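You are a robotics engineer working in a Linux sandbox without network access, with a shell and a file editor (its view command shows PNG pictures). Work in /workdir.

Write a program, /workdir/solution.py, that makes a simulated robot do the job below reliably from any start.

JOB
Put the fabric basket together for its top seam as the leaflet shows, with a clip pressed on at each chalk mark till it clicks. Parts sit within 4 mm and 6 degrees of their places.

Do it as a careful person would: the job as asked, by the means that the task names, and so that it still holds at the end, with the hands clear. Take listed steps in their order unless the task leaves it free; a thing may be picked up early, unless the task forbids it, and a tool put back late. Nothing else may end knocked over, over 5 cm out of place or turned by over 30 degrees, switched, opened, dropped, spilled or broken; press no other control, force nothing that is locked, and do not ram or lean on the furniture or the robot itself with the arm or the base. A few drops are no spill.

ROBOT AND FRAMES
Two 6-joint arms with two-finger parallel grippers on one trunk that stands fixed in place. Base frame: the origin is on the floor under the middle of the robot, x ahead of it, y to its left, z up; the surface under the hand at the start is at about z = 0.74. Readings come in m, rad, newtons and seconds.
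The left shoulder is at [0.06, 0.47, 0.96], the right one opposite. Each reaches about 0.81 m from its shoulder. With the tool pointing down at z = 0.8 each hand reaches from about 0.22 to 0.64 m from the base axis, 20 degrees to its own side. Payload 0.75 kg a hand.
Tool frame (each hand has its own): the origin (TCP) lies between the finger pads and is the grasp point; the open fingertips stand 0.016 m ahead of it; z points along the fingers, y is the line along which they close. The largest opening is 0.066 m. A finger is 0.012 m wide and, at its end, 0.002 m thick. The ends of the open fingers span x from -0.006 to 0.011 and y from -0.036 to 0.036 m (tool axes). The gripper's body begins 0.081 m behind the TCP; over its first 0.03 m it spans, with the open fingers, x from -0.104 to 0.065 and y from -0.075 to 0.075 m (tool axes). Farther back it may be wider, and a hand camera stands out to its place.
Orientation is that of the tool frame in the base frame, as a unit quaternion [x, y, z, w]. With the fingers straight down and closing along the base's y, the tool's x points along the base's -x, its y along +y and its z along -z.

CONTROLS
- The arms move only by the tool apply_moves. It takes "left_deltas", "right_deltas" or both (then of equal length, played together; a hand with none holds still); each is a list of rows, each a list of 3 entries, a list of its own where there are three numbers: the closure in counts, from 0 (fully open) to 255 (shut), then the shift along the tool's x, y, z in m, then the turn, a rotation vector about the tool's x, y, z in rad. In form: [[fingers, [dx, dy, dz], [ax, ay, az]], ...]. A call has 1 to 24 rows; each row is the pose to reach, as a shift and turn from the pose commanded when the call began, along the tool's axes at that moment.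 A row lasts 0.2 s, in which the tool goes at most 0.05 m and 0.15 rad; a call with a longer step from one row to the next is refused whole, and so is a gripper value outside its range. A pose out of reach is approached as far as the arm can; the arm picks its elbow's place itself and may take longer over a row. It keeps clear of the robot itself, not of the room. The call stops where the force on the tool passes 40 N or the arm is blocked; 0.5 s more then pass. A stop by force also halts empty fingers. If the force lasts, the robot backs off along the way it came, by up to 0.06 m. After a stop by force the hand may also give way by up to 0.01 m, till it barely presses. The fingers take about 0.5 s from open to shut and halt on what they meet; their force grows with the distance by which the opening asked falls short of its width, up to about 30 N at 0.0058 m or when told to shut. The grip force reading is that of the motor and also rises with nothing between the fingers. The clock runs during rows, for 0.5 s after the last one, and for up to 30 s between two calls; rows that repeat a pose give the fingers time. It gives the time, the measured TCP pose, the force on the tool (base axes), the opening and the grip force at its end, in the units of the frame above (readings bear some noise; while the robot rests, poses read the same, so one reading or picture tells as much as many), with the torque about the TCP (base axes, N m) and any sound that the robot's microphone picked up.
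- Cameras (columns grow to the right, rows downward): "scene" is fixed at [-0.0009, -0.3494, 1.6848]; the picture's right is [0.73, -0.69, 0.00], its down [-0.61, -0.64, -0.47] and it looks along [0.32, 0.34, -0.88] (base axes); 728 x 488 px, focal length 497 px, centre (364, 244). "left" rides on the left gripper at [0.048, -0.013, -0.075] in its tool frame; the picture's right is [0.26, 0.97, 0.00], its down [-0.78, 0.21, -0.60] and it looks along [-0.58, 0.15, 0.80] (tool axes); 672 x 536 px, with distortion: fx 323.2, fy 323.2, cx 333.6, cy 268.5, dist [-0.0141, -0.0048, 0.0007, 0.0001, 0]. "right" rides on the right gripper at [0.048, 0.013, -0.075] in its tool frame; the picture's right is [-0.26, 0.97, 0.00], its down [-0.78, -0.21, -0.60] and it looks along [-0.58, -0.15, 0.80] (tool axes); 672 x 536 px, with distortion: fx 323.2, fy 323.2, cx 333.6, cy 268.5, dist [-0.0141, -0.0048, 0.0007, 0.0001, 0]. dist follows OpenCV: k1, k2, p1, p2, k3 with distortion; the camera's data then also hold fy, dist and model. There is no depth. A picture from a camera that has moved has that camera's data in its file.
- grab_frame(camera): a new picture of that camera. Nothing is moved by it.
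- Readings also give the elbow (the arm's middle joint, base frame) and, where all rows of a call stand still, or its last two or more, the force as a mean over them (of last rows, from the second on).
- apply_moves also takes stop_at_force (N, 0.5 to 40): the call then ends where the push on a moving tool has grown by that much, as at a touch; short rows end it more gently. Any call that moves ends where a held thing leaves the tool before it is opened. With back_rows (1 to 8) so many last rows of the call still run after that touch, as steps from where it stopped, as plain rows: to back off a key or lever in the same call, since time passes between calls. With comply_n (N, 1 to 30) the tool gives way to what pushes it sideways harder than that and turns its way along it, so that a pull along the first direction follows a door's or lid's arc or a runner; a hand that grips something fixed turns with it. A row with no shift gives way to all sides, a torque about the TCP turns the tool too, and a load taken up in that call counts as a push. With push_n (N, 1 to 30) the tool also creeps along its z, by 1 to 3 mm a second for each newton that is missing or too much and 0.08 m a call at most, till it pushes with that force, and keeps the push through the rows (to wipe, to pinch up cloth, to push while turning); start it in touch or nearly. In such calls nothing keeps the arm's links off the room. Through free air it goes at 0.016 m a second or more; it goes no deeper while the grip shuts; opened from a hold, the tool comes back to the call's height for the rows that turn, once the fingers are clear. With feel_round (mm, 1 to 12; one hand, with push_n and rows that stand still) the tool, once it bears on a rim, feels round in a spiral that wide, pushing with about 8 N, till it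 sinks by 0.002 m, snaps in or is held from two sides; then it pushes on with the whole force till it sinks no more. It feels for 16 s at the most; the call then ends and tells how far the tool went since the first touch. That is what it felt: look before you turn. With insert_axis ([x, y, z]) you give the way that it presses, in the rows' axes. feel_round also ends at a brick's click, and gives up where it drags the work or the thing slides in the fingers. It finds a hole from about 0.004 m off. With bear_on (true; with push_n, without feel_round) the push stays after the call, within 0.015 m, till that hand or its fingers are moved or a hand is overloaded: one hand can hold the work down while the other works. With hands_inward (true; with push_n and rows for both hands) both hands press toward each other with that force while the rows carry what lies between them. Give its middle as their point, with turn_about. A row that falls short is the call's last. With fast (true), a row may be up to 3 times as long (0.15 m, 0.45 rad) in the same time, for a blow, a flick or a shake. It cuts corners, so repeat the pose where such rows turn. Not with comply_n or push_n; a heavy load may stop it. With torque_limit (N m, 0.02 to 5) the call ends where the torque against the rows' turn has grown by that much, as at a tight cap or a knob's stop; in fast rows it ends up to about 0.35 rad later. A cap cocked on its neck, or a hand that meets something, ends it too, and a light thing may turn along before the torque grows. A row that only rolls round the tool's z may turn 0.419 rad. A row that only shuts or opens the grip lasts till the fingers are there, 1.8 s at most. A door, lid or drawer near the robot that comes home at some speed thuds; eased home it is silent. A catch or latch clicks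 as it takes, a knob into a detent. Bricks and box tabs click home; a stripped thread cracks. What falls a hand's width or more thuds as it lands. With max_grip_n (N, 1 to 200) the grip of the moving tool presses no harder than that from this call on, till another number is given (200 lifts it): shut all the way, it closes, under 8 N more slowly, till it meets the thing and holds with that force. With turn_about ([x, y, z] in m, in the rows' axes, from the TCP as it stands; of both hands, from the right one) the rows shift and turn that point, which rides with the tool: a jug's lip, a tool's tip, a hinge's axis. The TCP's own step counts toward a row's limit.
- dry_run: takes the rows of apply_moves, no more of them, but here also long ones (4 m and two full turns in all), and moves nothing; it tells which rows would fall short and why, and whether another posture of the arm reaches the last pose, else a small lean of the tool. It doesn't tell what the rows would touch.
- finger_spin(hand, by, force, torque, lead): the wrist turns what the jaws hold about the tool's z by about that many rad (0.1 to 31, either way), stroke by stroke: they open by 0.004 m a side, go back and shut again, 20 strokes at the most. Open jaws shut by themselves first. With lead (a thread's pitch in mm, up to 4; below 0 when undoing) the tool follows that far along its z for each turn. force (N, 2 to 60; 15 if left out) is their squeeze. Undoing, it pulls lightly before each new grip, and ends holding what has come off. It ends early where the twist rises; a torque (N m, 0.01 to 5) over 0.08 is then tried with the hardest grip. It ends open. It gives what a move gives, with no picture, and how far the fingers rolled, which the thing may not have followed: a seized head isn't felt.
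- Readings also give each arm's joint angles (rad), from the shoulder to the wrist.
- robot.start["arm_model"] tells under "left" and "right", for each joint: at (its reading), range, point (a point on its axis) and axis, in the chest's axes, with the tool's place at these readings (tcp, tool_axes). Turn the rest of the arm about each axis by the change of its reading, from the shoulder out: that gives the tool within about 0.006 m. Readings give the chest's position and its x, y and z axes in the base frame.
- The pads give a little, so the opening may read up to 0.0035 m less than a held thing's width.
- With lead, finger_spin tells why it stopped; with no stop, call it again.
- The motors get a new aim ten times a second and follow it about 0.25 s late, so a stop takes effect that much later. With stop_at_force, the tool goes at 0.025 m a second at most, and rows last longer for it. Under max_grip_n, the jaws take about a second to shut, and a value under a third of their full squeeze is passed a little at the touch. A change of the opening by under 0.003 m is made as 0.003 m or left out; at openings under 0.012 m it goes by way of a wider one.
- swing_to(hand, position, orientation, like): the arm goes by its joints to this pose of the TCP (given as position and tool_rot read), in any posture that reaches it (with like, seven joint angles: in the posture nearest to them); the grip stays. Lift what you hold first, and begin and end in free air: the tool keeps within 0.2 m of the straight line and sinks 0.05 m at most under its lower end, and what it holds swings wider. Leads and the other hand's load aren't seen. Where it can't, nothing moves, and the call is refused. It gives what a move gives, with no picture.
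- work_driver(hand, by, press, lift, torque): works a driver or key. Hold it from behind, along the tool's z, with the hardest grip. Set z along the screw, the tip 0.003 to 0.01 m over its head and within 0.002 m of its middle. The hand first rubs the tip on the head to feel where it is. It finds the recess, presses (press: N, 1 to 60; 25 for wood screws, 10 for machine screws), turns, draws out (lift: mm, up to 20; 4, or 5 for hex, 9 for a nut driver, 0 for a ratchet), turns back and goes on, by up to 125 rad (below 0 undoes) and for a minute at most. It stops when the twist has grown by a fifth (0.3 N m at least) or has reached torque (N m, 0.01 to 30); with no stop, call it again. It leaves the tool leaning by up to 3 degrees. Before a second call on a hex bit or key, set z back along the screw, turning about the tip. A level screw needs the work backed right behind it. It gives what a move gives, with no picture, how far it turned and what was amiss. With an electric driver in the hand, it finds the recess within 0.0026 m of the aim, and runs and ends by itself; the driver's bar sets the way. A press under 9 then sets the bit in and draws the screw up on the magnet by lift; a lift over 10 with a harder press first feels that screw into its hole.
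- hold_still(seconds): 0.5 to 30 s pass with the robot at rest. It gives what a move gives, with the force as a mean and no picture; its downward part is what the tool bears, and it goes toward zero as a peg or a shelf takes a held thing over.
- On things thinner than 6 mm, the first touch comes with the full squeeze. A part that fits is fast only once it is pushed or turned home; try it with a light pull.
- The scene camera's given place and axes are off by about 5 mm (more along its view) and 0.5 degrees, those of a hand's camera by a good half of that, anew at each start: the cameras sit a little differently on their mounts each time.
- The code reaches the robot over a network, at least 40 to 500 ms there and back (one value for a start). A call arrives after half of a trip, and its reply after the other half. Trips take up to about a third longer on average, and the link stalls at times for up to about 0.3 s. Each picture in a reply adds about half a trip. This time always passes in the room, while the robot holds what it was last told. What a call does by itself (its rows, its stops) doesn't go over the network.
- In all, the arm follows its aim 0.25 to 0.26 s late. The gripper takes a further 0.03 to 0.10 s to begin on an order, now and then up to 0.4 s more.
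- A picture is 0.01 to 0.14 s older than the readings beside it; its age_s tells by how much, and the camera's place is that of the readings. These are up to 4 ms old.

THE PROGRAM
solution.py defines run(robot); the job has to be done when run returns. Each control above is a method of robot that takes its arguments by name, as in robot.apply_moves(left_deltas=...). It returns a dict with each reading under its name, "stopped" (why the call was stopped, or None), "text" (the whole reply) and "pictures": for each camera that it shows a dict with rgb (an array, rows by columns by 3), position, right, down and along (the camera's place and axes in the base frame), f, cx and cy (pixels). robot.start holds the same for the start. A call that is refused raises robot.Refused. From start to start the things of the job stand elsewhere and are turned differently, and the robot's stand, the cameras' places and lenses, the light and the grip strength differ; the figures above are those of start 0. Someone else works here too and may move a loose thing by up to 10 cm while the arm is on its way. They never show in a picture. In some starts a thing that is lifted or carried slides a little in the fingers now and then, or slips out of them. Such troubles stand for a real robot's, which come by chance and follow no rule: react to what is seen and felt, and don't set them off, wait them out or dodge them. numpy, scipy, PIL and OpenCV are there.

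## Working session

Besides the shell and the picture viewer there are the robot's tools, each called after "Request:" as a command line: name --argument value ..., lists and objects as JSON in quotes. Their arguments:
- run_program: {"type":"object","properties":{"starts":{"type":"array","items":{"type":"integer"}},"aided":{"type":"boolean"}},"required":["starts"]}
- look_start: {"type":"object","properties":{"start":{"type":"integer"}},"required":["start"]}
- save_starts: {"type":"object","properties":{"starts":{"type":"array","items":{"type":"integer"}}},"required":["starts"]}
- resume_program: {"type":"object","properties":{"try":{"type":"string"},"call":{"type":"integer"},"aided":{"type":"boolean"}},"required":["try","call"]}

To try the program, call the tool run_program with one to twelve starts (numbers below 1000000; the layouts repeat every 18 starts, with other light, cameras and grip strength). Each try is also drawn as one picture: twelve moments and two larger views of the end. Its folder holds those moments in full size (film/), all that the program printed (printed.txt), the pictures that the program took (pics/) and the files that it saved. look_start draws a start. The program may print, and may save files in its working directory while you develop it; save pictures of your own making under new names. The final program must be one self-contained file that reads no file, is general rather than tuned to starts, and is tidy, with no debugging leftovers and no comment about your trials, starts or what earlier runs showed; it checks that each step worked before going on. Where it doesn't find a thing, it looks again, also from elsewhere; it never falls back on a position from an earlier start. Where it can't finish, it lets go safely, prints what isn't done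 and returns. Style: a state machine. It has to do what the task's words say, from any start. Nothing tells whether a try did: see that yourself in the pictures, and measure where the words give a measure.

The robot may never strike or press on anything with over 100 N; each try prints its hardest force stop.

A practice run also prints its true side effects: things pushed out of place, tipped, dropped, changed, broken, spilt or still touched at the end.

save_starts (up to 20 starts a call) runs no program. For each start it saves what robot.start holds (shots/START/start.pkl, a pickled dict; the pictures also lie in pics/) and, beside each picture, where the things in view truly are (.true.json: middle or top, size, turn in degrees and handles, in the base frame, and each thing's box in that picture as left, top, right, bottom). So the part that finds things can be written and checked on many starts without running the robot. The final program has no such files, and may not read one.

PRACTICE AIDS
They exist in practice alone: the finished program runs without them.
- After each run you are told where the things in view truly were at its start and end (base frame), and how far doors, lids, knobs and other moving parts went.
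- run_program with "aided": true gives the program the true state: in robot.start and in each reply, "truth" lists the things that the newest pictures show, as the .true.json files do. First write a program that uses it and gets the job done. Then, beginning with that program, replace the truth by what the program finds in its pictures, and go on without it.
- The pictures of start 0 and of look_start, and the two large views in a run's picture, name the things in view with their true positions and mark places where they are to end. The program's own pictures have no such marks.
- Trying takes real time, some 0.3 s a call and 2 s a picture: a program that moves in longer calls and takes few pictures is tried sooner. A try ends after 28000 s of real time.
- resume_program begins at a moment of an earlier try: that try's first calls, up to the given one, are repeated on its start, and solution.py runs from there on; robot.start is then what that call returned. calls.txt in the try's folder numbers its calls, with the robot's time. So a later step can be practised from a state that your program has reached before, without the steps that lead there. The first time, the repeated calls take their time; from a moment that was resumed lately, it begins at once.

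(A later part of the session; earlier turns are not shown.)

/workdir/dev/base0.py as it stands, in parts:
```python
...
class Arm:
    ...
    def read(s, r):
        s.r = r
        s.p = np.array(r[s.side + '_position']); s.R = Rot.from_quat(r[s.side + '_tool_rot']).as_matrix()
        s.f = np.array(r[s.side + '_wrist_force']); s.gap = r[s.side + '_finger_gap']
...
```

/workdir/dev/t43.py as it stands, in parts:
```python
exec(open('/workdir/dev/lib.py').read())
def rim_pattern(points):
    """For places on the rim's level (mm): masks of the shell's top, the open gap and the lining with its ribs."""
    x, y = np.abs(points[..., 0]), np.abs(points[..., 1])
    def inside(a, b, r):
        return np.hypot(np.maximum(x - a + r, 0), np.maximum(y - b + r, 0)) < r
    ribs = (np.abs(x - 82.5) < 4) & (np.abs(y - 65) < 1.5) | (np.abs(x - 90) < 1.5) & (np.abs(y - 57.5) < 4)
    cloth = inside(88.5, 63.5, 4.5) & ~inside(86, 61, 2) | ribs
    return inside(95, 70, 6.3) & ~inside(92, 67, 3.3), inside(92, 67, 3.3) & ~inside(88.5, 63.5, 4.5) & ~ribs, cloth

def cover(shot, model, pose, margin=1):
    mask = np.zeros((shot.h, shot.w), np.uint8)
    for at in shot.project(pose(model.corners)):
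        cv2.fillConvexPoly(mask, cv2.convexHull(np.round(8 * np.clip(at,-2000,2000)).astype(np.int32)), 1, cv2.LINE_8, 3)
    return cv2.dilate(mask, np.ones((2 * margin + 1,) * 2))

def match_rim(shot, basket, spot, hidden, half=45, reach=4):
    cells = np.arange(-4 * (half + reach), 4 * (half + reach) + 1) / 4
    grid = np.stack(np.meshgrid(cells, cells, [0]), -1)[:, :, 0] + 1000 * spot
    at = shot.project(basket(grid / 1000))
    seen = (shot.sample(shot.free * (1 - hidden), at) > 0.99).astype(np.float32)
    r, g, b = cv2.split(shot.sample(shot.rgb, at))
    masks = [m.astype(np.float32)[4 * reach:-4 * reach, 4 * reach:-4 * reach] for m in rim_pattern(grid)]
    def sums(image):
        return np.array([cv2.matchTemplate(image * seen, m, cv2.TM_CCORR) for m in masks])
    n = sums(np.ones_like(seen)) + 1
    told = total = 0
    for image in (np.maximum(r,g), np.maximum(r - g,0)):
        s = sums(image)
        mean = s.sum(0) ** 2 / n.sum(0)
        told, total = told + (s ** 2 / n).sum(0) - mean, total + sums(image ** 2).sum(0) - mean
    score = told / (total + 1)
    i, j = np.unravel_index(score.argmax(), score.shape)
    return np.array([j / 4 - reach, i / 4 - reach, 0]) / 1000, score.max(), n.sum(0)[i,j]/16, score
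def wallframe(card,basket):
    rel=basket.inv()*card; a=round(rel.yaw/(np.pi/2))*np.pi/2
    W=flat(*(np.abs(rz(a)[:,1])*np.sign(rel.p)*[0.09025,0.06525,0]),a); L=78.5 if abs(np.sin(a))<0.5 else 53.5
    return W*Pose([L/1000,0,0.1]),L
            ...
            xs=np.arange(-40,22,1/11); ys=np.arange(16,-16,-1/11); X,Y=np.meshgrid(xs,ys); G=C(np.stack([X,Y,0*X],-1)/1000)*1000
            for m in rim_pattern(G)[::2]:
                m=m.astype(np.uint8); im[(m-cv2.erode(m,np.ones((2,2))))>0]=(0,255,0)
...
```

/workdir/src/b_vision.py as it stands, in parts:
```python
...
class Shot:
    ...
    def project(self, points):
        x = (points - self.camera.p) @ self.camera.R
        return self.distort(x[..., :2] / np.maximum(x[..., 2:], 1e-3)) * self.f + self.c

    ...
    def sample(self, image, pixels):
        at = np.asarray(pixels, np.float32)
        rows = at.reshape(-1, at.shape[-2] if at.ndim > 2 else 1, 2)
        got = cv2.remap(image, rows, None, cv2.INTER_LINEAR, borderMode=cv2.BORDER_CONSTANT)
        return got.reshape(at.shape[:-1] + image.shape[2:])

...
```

View /workdir/v/a.png

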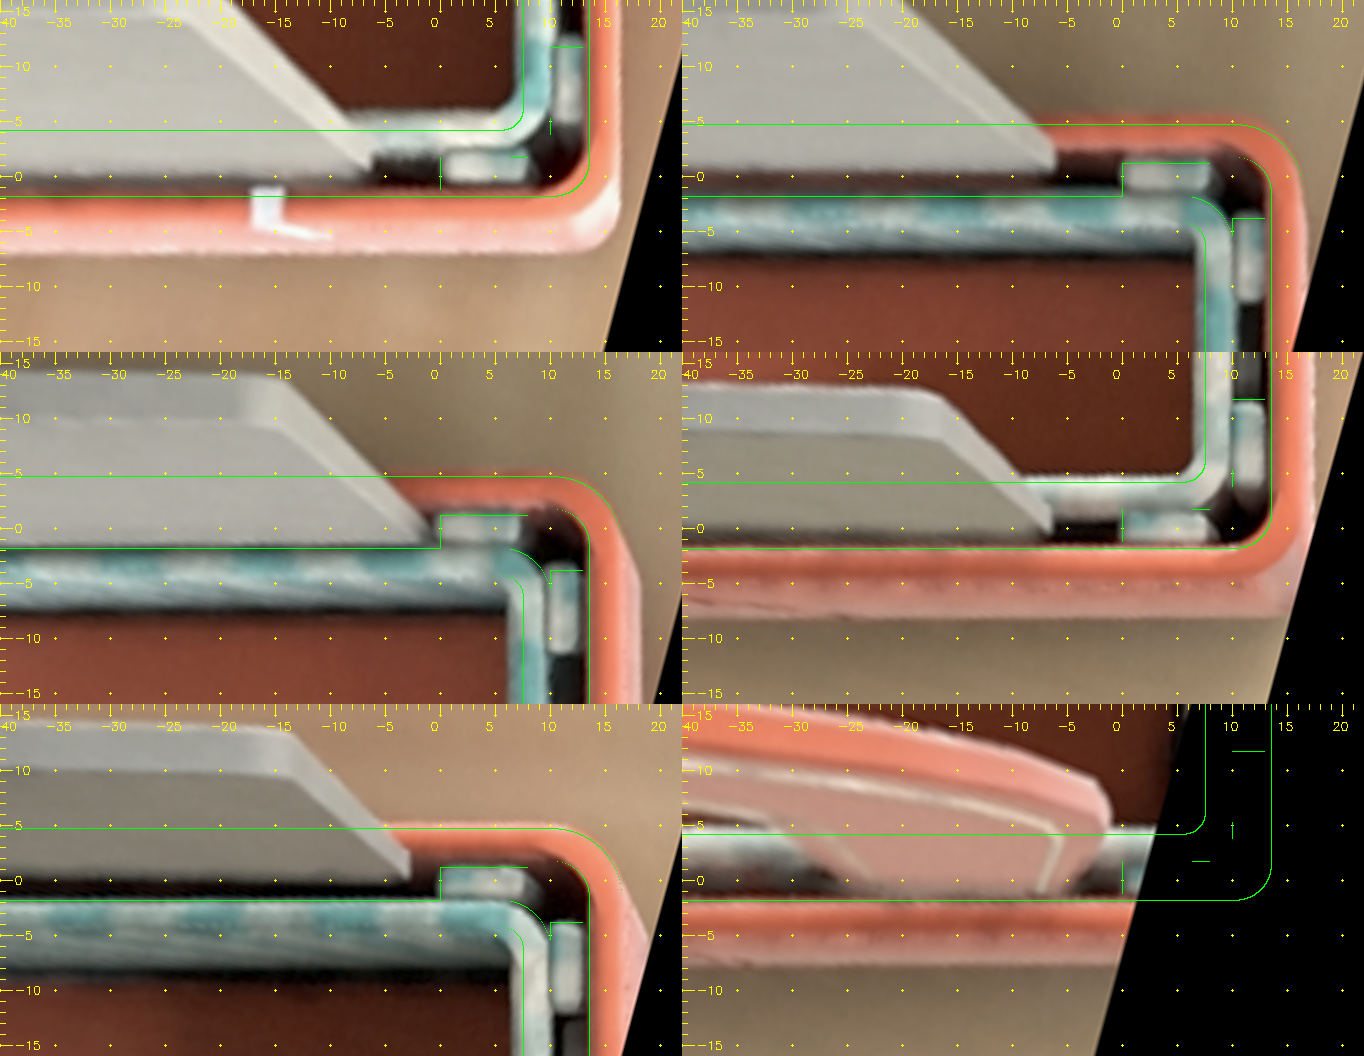

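```bash
cd /workdir && python3 - <<'E'
s=open('dev/t43.py').read()
a=s.index('def rim_pattern'); b=s.index('def cover')
s=s[:a]+'''def rim_pattern(points):
    """For places on the rim's level (mm): masks of the shell's top, the open gap, the lining with its ribs, and their borders."""
    x, y = np.abs(points[..., 0]), np.abs(points[..., 1])
    out = np.hypot(np.maximum(x - 88.7, 0), np.maximum(y - 63.7, 0)) + np.minimum(np.maximum(x - 88.7, y - 63.7), 0) - 3.3
    into = 4.5 - np.hypot(np.maximum(x - 84, 0), np.maximum(y - 59, 0))
    ribs = (np.abs(x - 82.5) < 4) & (np.abs(y - 65) < 1.5) | (np.abs(x - 90) < 1.5) & (np.abs(y - 57.5) < 4)
    borders = [border & (side * (x - y - 25) > 0) for border in (np.abs(out - 4) < 1, np.abs(into - 3.5) < 1) for side in (-1, 1)]
    return [(out > 0) & (out < 3), (out < 0) & (into < 0) & ~ribs, (into > 0) & (into < 2.5) | ribs] + borders

'''+s[b:]
a=s.index('def match_rim'); b=s.index('def wallframe')
s=s[:a]+'''def match_rim(shot, basket, spot, hidden, half=30, reach=10):
    cells = np.arange(-4 * half, 4 * half + 1) / 4
    grid = np.stack(np.meshgrid(cells, cells, [0]), -1)[:, :, 0] + 1000 * spot
    at = shot.project(basket(grid / 1000))
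    seen = cv2.erode(shot.sample(shot.free * (1 - hidden), at), np.ones((2 * reach + 1,) * 2)) > 0.99
    masks = [(m & seen).astype(np.float32)[reach:-reach, reach:-reach] for m in rim_pattern(grid)]
    n = np.array([m.sum() + 1e-3 for m in masks])[:, None, None]
    r, g, b = cv2.split(shot.sample(shot.rgb, at))
    told = total = 0
    for image in (np.maximum(r, g), np.maximum(r - g, 0)):
        sums = np.array([cv2.matchTemplate(image, m, cv2.TM_CCORR) for m in masks])
        mean = sums.sum(0) ** 2 / n.sum()
        told, total = told + (sums ** 2 / n).sum(0) - mean, total + cv2.matchTemplate(image ** 2, sum(masks), cv2.TM_CCORR) - mean
    score = told / (total + 1)
    i, j = np.unravel_index(score.argmax(), score.shape)
    return np.array([j - reach, i - reach, 0]) / 4000, score.max(), n.sum()/16, score
'''+s[b:]
s=s.replace("rim_pattern(G)[::2]","rim_pattern(G)[:3:2]")
open('dev/t43.py','w').write(s)
E
python3 dev/t43.py 020_start0,020_start1 0116 0145 0186 0211 0182 0165 | cut -c1-70 | awk 'NR<24||NR>45'
```

```text
--
0116 0.78 552 local [ 0.5 -0.5] old [ 0.22 -0.89] -0.01 0.1
0118 0.79 538 local [0.25 0.25] old [-0.12  0.14] 0.01 0.1
0121 0.78 554 local [ 0.75 -0.5 ] old [ 0.25 -0.83] -0.06 0.1
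0123 0.78 519 local [ 0.25 -0.25] old [-0.11 -0.43] 0.01 0.1
0125 0.79 521 local [ 0.5  -0.25] old [ 0.07 -0.48] 0.02 0.1
0127 0.80 471 local [ 0.25 -0.5 ] old [ 0.1  -0.61] 0.12 0.0
--
0145 0.73 421 local [ 1.   -0.75] old [ 0.08 -1.49] -0.03 0.1
0147 0.75 394 local [ 0.75 -0.75] old [ 0.03 -0.33] 0.14 0.0
0151 0.72 411 local [ 0.75 -0.5 ] old [-0.1  -1.51] 0.05 0.1
0156 0.72 389 local [1. 0.] old [ 0.11 -1.21] -0.01 0.1
0161 0.74 388 local [ 0.75 -0.75] old [-0.19 -1.78] -0.09 0.1
0163 0.74 373 local [ 0.75 -0.75] old [-0.03 -0.57] 0.08 0.1
0165 0.78 406 local [ 0.25 -0.5 ] old [-1.44 -0.05] 0.51 0.1
--
0186 0.76 558 local [0.5  0.25] old [-0.26  0.16] 0.13 0.1
0188 0.78 522 local [0.75 0.5 ] old [-0.16  0.4 ] 0.13 0.0
0190 0.81 483 local [0.75 0.25] old [-0.34  0.08] 0.0 0.1
--
0211 0.74 439 local [0.   0.25] old [-1.06  0.13] 0.18 0.1
0216 0.73 411 local [-0.25  0.25] old [-1.11  0.11] 0.26 0.1
0218 0.75 416 local [0. 0.] old [-1.1   0.21] 0.2 0.1
0146 0.80 524 local [0.25 0.  ] old [ 0.66 -0.27] 0.06 0.1
0148 0.79 486 local [ 0.25 -0.25] old [ 0.67 -0.67] 0.02 0.1
0150 0.78 461 local [ 0.75 -0.5 ] old [ 0.66 -0.55] 0.07 0.1
--
0170 0.71 403 local [ 0.75 -0.75] old [-0.56 -0.82] 0.09 0.1
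0175 0.71 375 local [ 0.5  -0.75] old [-0.87 -1.02] 0.13 0.1
0178 0.73 342 local [ 0.5 -0.5] old [-0.76 -1.62] -0.0 0.0
0182 0.72 366 local [ 0.75 -0.75] old [-0.71 -2.06] -0.03 0.1
0184 0.71 340 local [ 0.5 -1. ] old [-0.78 -0.86] 0.17 0.1
0186 0.74 358 local [-1.25  0.5 ] old [-2.56  0.37] 0.22 0.0
--
0196 0.49 404 local [-2.5  2.5] old [0.26 0.01] -0.11 0.1
0198 0.45 392 local [-2.25  2.5 ] old [0.46 0.38] -0.13 0.1
0200 0.54 403 local [2.5  0.75] old [ 0.45 -1.09] -0.11 0.1
--
0211 0.37 449 local [-2.5 -2.5] old [-0.24 -0.78] 0.03 0.0
0213 0.45 383 local [-0.   2.5] old [-0.24 -0.43] 0.08 0.1
0215 0.43 371 local [-2.5  2.5] old [-0.07 -0.16] 0.02 0.1
0217 0.48 390 local [-2.5 -2.5] old [ 0.12 -0.61] 0.03 0.1
--
0226 0.43 378 local [-2.5  2.5] old [ 0.25 -0.15] -0.06 0.0
0228 0.47 368 local [-2.5  2.5] old [ 0.31 -0.22] -0.0 0.1
0230 0.57 384 local [2.25 2.5 ] old [ 0.49 -0.05] -0.04 0.1
```

View /workdir/v/a.png

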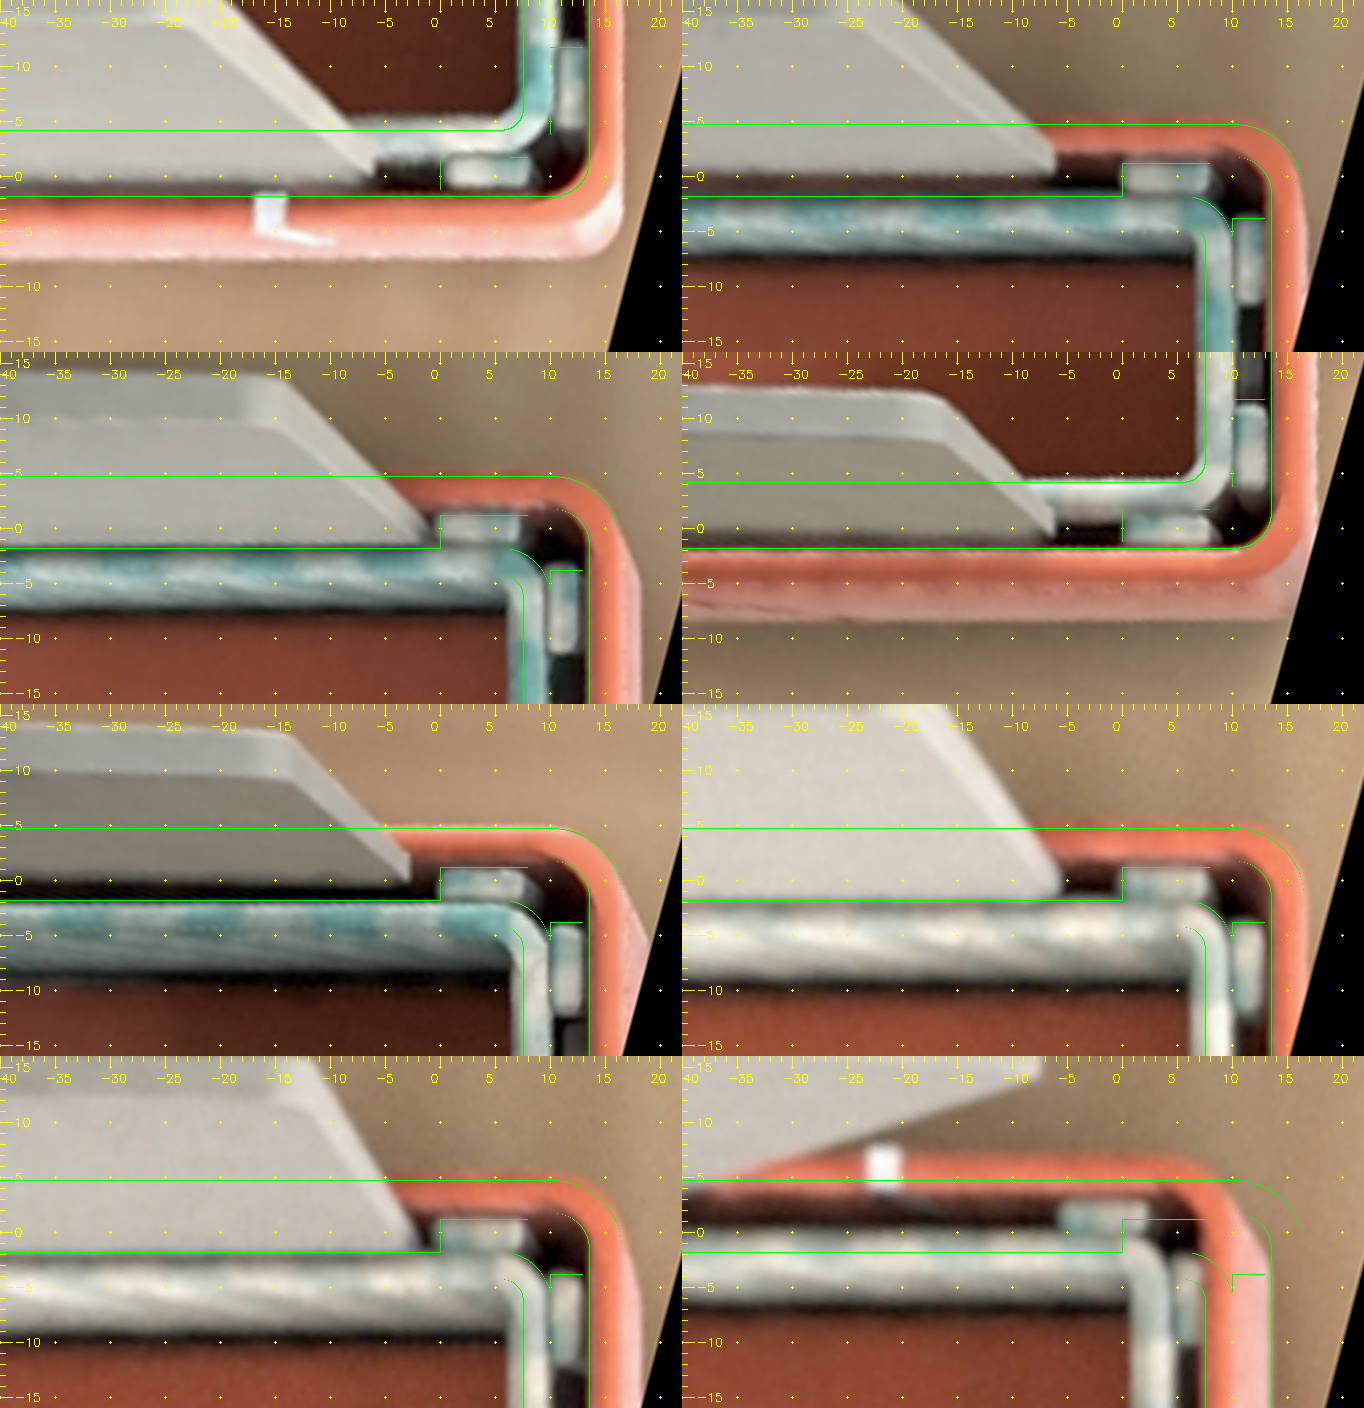

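```bash
cd /workdir && for s in 1 4; do echo == $s; awk '/STATE take_insert/{n++} /STATE take_sheet/{exit} n>=1' runs/020_start$s/log.txt | cut -c1-135 | grep -v -e stroke -e TRUE -e learn -e STATE -e grasp | sed 's/  */ /g' ; done
```

```text
== 1
[25] locate lining 0 0.84 173 [520.13 469.8 745.44] yaw -59.0 lean [0.32 0.31]
[27] locate lining 1 0.90 143 [519.55 469.72 745.75] yaw -58.7 lean [-0.14 -0.47]
[30] before 0.81 30 [ 0.11 0.14 -0.03] rot [0.01 0.01 0.02]
[42] locate shell 0 0.95 128 [403.32 81.19 739.57] yaw -76.7 lean [-0.7 -0.29]
[42] watch 0.89 132 [ 1.49 -3.19 -3.65] rot [ 0.22 0.21 -0.05] [ 1.54 -2.49 106.91] rot [ 0.08 0.23 -0.21]
[45] locate shell 0 0.92 129 [403.17 81.35 740.26] yaw -76.7 lean [-0.76 -0.44]
[45] watch 0.88 130 [-0.56 -0.63 1.73] rot [-0.11 0.23 -0.12] [ -0.29 0.14 111.34] rot [-0.43 0.32 -0.21]
[46] sink [0.26 1.65 0.28] [-0.46 -7.25 -1.35] [0.8 0.6 4.1]
[47] sink [ 0.25 0.78 -0.51] [ 0.57 -4.42 2.33] [ 1.3 -0.4 2.2]
[54] locate shell 0 0.97 229 [423.22 88.93 740.03] yaw -75.6 lean [0.16 0.08]
[54] check 0.95 119 [-0.44 0.18 -0.78] rot [-0.14 0.17 0.13]
[57] locate pad 0 1.00 176 [336.71 381.31 750.88] yaw -87.8 lean [0.2 0.06]
[59] locate pad 1 1.00 165 [336.71 381.45 750.57] yaw -87.7 lean [0.06 0.12]
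[62] before 0.13 15 [-6.52 -3. 3.16] rot [-0.08 0.25 -0.21]
[62] SETBACK in take_insert: the pad is no longer there
[66] locate pad 0 0.93 151 [389.83 410.29 750.52] yaw -86.4 lean [ 0.23 -0.16]
[68] locate pad 1 1.00 163 [389.65 409.91 750.04] yaw -86.6 lean [0.21 0.12]
[71] before 0.88 102 [0.26 0.41 0.93] rot [-0.01 -0.1 -0.09]
[81] locate shell 0 0.91 186 [401.97 79.57 739.31] yaw -76.4 lean [-0.65 -0.21]
[81] watch 0.82 123 [ 0.63 -3.22 -2.28] rot [ 0.02 -0.32 -0.31] [ -0.8 -2.99 106.39] rot [ 0.01 -0.03 -0.55]
[86] locate shell 0 0.93 186 [401.94 79.51 739.47] yaw -76.4 lean [-0.62 -0.23]
[86] watch 0.79 119 [ 0.06 0.06 -0.07] rot [ 0.11 -0.27 -0.22] [ 1.57 -0.41 112.37] rot [ 0.06 -0.38 0.22]
[89] locate shell 0 0.94 187 [402.27 79.55 739.8 ] yaw -76.4 lean [-0.75 -0.25]
[89] watch 0.79 117 [ 0.06 -0.27 -0.03] rot [-0.17 -0.03 0.01] [ 0.43 -0.62 108.58] rot [-0.07 -0.07 -0.21]
[90] sink [-0.3 -0.52 -0.4 ] [-0.63 0.27 -4.15] [ 0.3 -0.4 2.8]
[91] sink [-0.43 -0.1 0.84] [ 3.94 2.51 -6.62] [-0.7 1. 3.1]
[96] locate shell 0 0.84 190 [423.35 89.62 740.22] yaw -75.6 lean [ 0.14 -0.12]
[96] check 0.92 151 [-0.98 1.65 2.17] rot [-0.23 0.06 -0.05]
[99] spots [[299.0, -215.0], [325.0, -380.0]]
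[99] bench [ 460. -472.02 740. ] yaw 0.0 lean [0. 0.] []
[101] locate shell 0 0.87 253 [402.83 80.35 739.19] yaw -76.5 lean [ 0.04 -0.17]
[104] before 0.85 172 [-0.46 0.1 -0.3 ] rot [-0.19 -0.35 0.05]
[113] in hand 1.00 45 [2.29 0.17 0.37] rot [ 0.46 -1.18 -0.09]
[119] locate shell 0 0.66 202 [ 457.77 -466.28 739.88] yaw -0.1 lean [0.34 0.19]
[121] locate shell 0 0.71 235 [ 457.26 -465.02 740.91] yaw -0.1 lean [-0. -0.25]
[124] locate shell 0 0.87 278 [ 457.47 -467.29 740.17] yaw -0.3 lean [-0.16 -0.15]
== 4
[23] locate lining 0 0.85 108 [571.58 355.34 747.88] yaw -93.7 lean [ 0.12 -0.17]
[25] locate lining 1 0.96 155 [570.21 356.03 748.2 ] yaw -93.6 lean [-0.32 0.15]
[28] before 0.86 100 [-1.36 -0.8 -0.25] rot [-0.26 0.2 -0.3 ]
[39] locate shell 0 0.94 96 [495.77 71.79 740.53] yaw -76.3 lean [-0.77 -0.22]
[39] watch 0.87 163 [ 2.76 -2.2 -2.02] rot [ 1.54 -0.6 0.97] [ 3.23 -1.9 108.12] rot [ 1.57 -0.65 0.71]
[42] locate shell 0 0.91 116 [496.04 73.5 740.28] yaw -75.9 lean [-0.64 -0.51]
[42] watch 0.92 183 [-0.8 -3.53 0.12] rot [-1.23 0.18 -0.28] [ -0.96 -3.61 110.6 ] rot [-1.2 0.25 -0.2 ]
[47] locate shell 0 0.97 130 [496.45 72.66 740.54] yaw -76.1 lean [-0.7 -0.4]
[47] watch 0.89 171 [0.22 3.75 1.2 ] rot [ 0.97 -0.02 0.05] [ -0.74 3.75 113.48] rot [0.69 0.12 0.05]
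[50] locate shell 0 0.96 108 [496.14 72.27 740.47] yaw -76.1 lean [-0.72 -0.42]
[50] watch 0.88 165 [ 0.08 0.07 -0.38] rot [0.12 0.15 0.1 ] [ -0.25 0.8 110.09] rot [0.21 0.11 0.17]
[51] sink [0.22 0.34 1.12] [-0.2 1.06 1.07] [0.8 0.9 3.7]
[52] sink [0.44 0.8 0.05] [0.65 2.27 5.87] [ 1.3 -0.6 2.3]
[59] locate shell 0 0.89 189 [490.76 67.93 739.88] yaw -76.5 lean [0.07 0.03]
[59] check 0.94 90 [-0.52 0.4 -0.35] rot [0.16 0.31 0.08]
[62] locate pad 0 0.99 160 [419.11 367.11 751.48] yaw 86.1 lean [-0.25 0.09]
[64] locate pad 1 0.99 163 [419.37 367.23 752.05] yaw 86.2 lean [-0.25 -0.09]
[67] before 0.99 128 [-0.27 -0.18 -0.23] rot [-0.08 -0.13 -0.28]
[78] locate shell 0 0.96 143 [495.13 70.58 740.51] yaw -76.3 lean [-0.59 -0.2 ]
[78] watch 0.94 153 [ 0.69 -2.61 -2.23] rot [-0.57 0.11 0. ] [ 0.71 -2.28 105.08] rot [-0.41 0.09 0.17]
[81] locate shell 0 0.97 147 [495.49 70.81 740.69] yaw -76.3 lean [-0.58 -0.34]
[81] watch 0.98 157 [ 0.15 0.49 -0.01] rot [ 0.04 -0.04 0.23] [ -0.18 -0.09 109.57] rot [-0.05 -0.16 0.26]
[82] sink [1.96 0.01 9.46] [-10.19 -9.59 3.87] [-1.2 0.3 10. ]
[82] SETBACK in put_insert: it does not go in
[89] locate shell 0 0.97 146 [495.79 71.82 741.31] yaw -76.1 lean [-0.67 -0.34]
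[89] watch 0.97 155 [-0.54 -0.64 -0.22] rot [ 0.08 0.62 -0.01] [ -0.7 -0.59 109.63] rot [ 0.06 0.87 -0.35]
[90] sink [-0.81 0.07 -0.5 ] [ 2.44 2.23 -3.83] [ 0. -1. 3.]
[91] sink [ 0.06 0.43 -0.12] [ 1.18 -2.09 0.93] [0.2 0.1 3.1]
[97] locate shell 0 0.84 184 [492.3 67.21 740.08] yaw -76.3 lean [-0.1 0.09]
[97] check 0.99 160 [-0.1 1.95 2.34] rot [ 0.65 -0.04 0.21]
[100] spots [[376.0, -195.0], [380.0, -269.0], [420.0, -150.0], [440.0, -271.0], [455.0, -237.0]]
[100] bench [ 458.35 -474.78 740. ] yaw 0.0 lean [0. 0.] []
[102] locate shell 0 0.90 273 [496.42 71.7 739.25] yaw -76.2 lean [-0.14 -0.06]
[106] before 0.91 217 [-0.92 -1.57 -0.32] rot [-0.09 0.06 0.03]
[114] in hand 0.68 53 [ 0.23 -3.62 0.52] rot [-2.86 -0.46 -0.01]
[120] locate shell 0 0.88 275 [ 458.45 -475.83 739.02] yaw -0.7 lean [ 0.14 -0.06]
[122] locate shell 0 0.91 293 [ 459.19 -474.22 739.76] yaw -0.6 lean [ 0.08 -0.13]
[125] locate shell 0 0.87 282 [ 460.05 -475.88 739.7 ] yaw -0.5 lean [-0.18 0.22]
```

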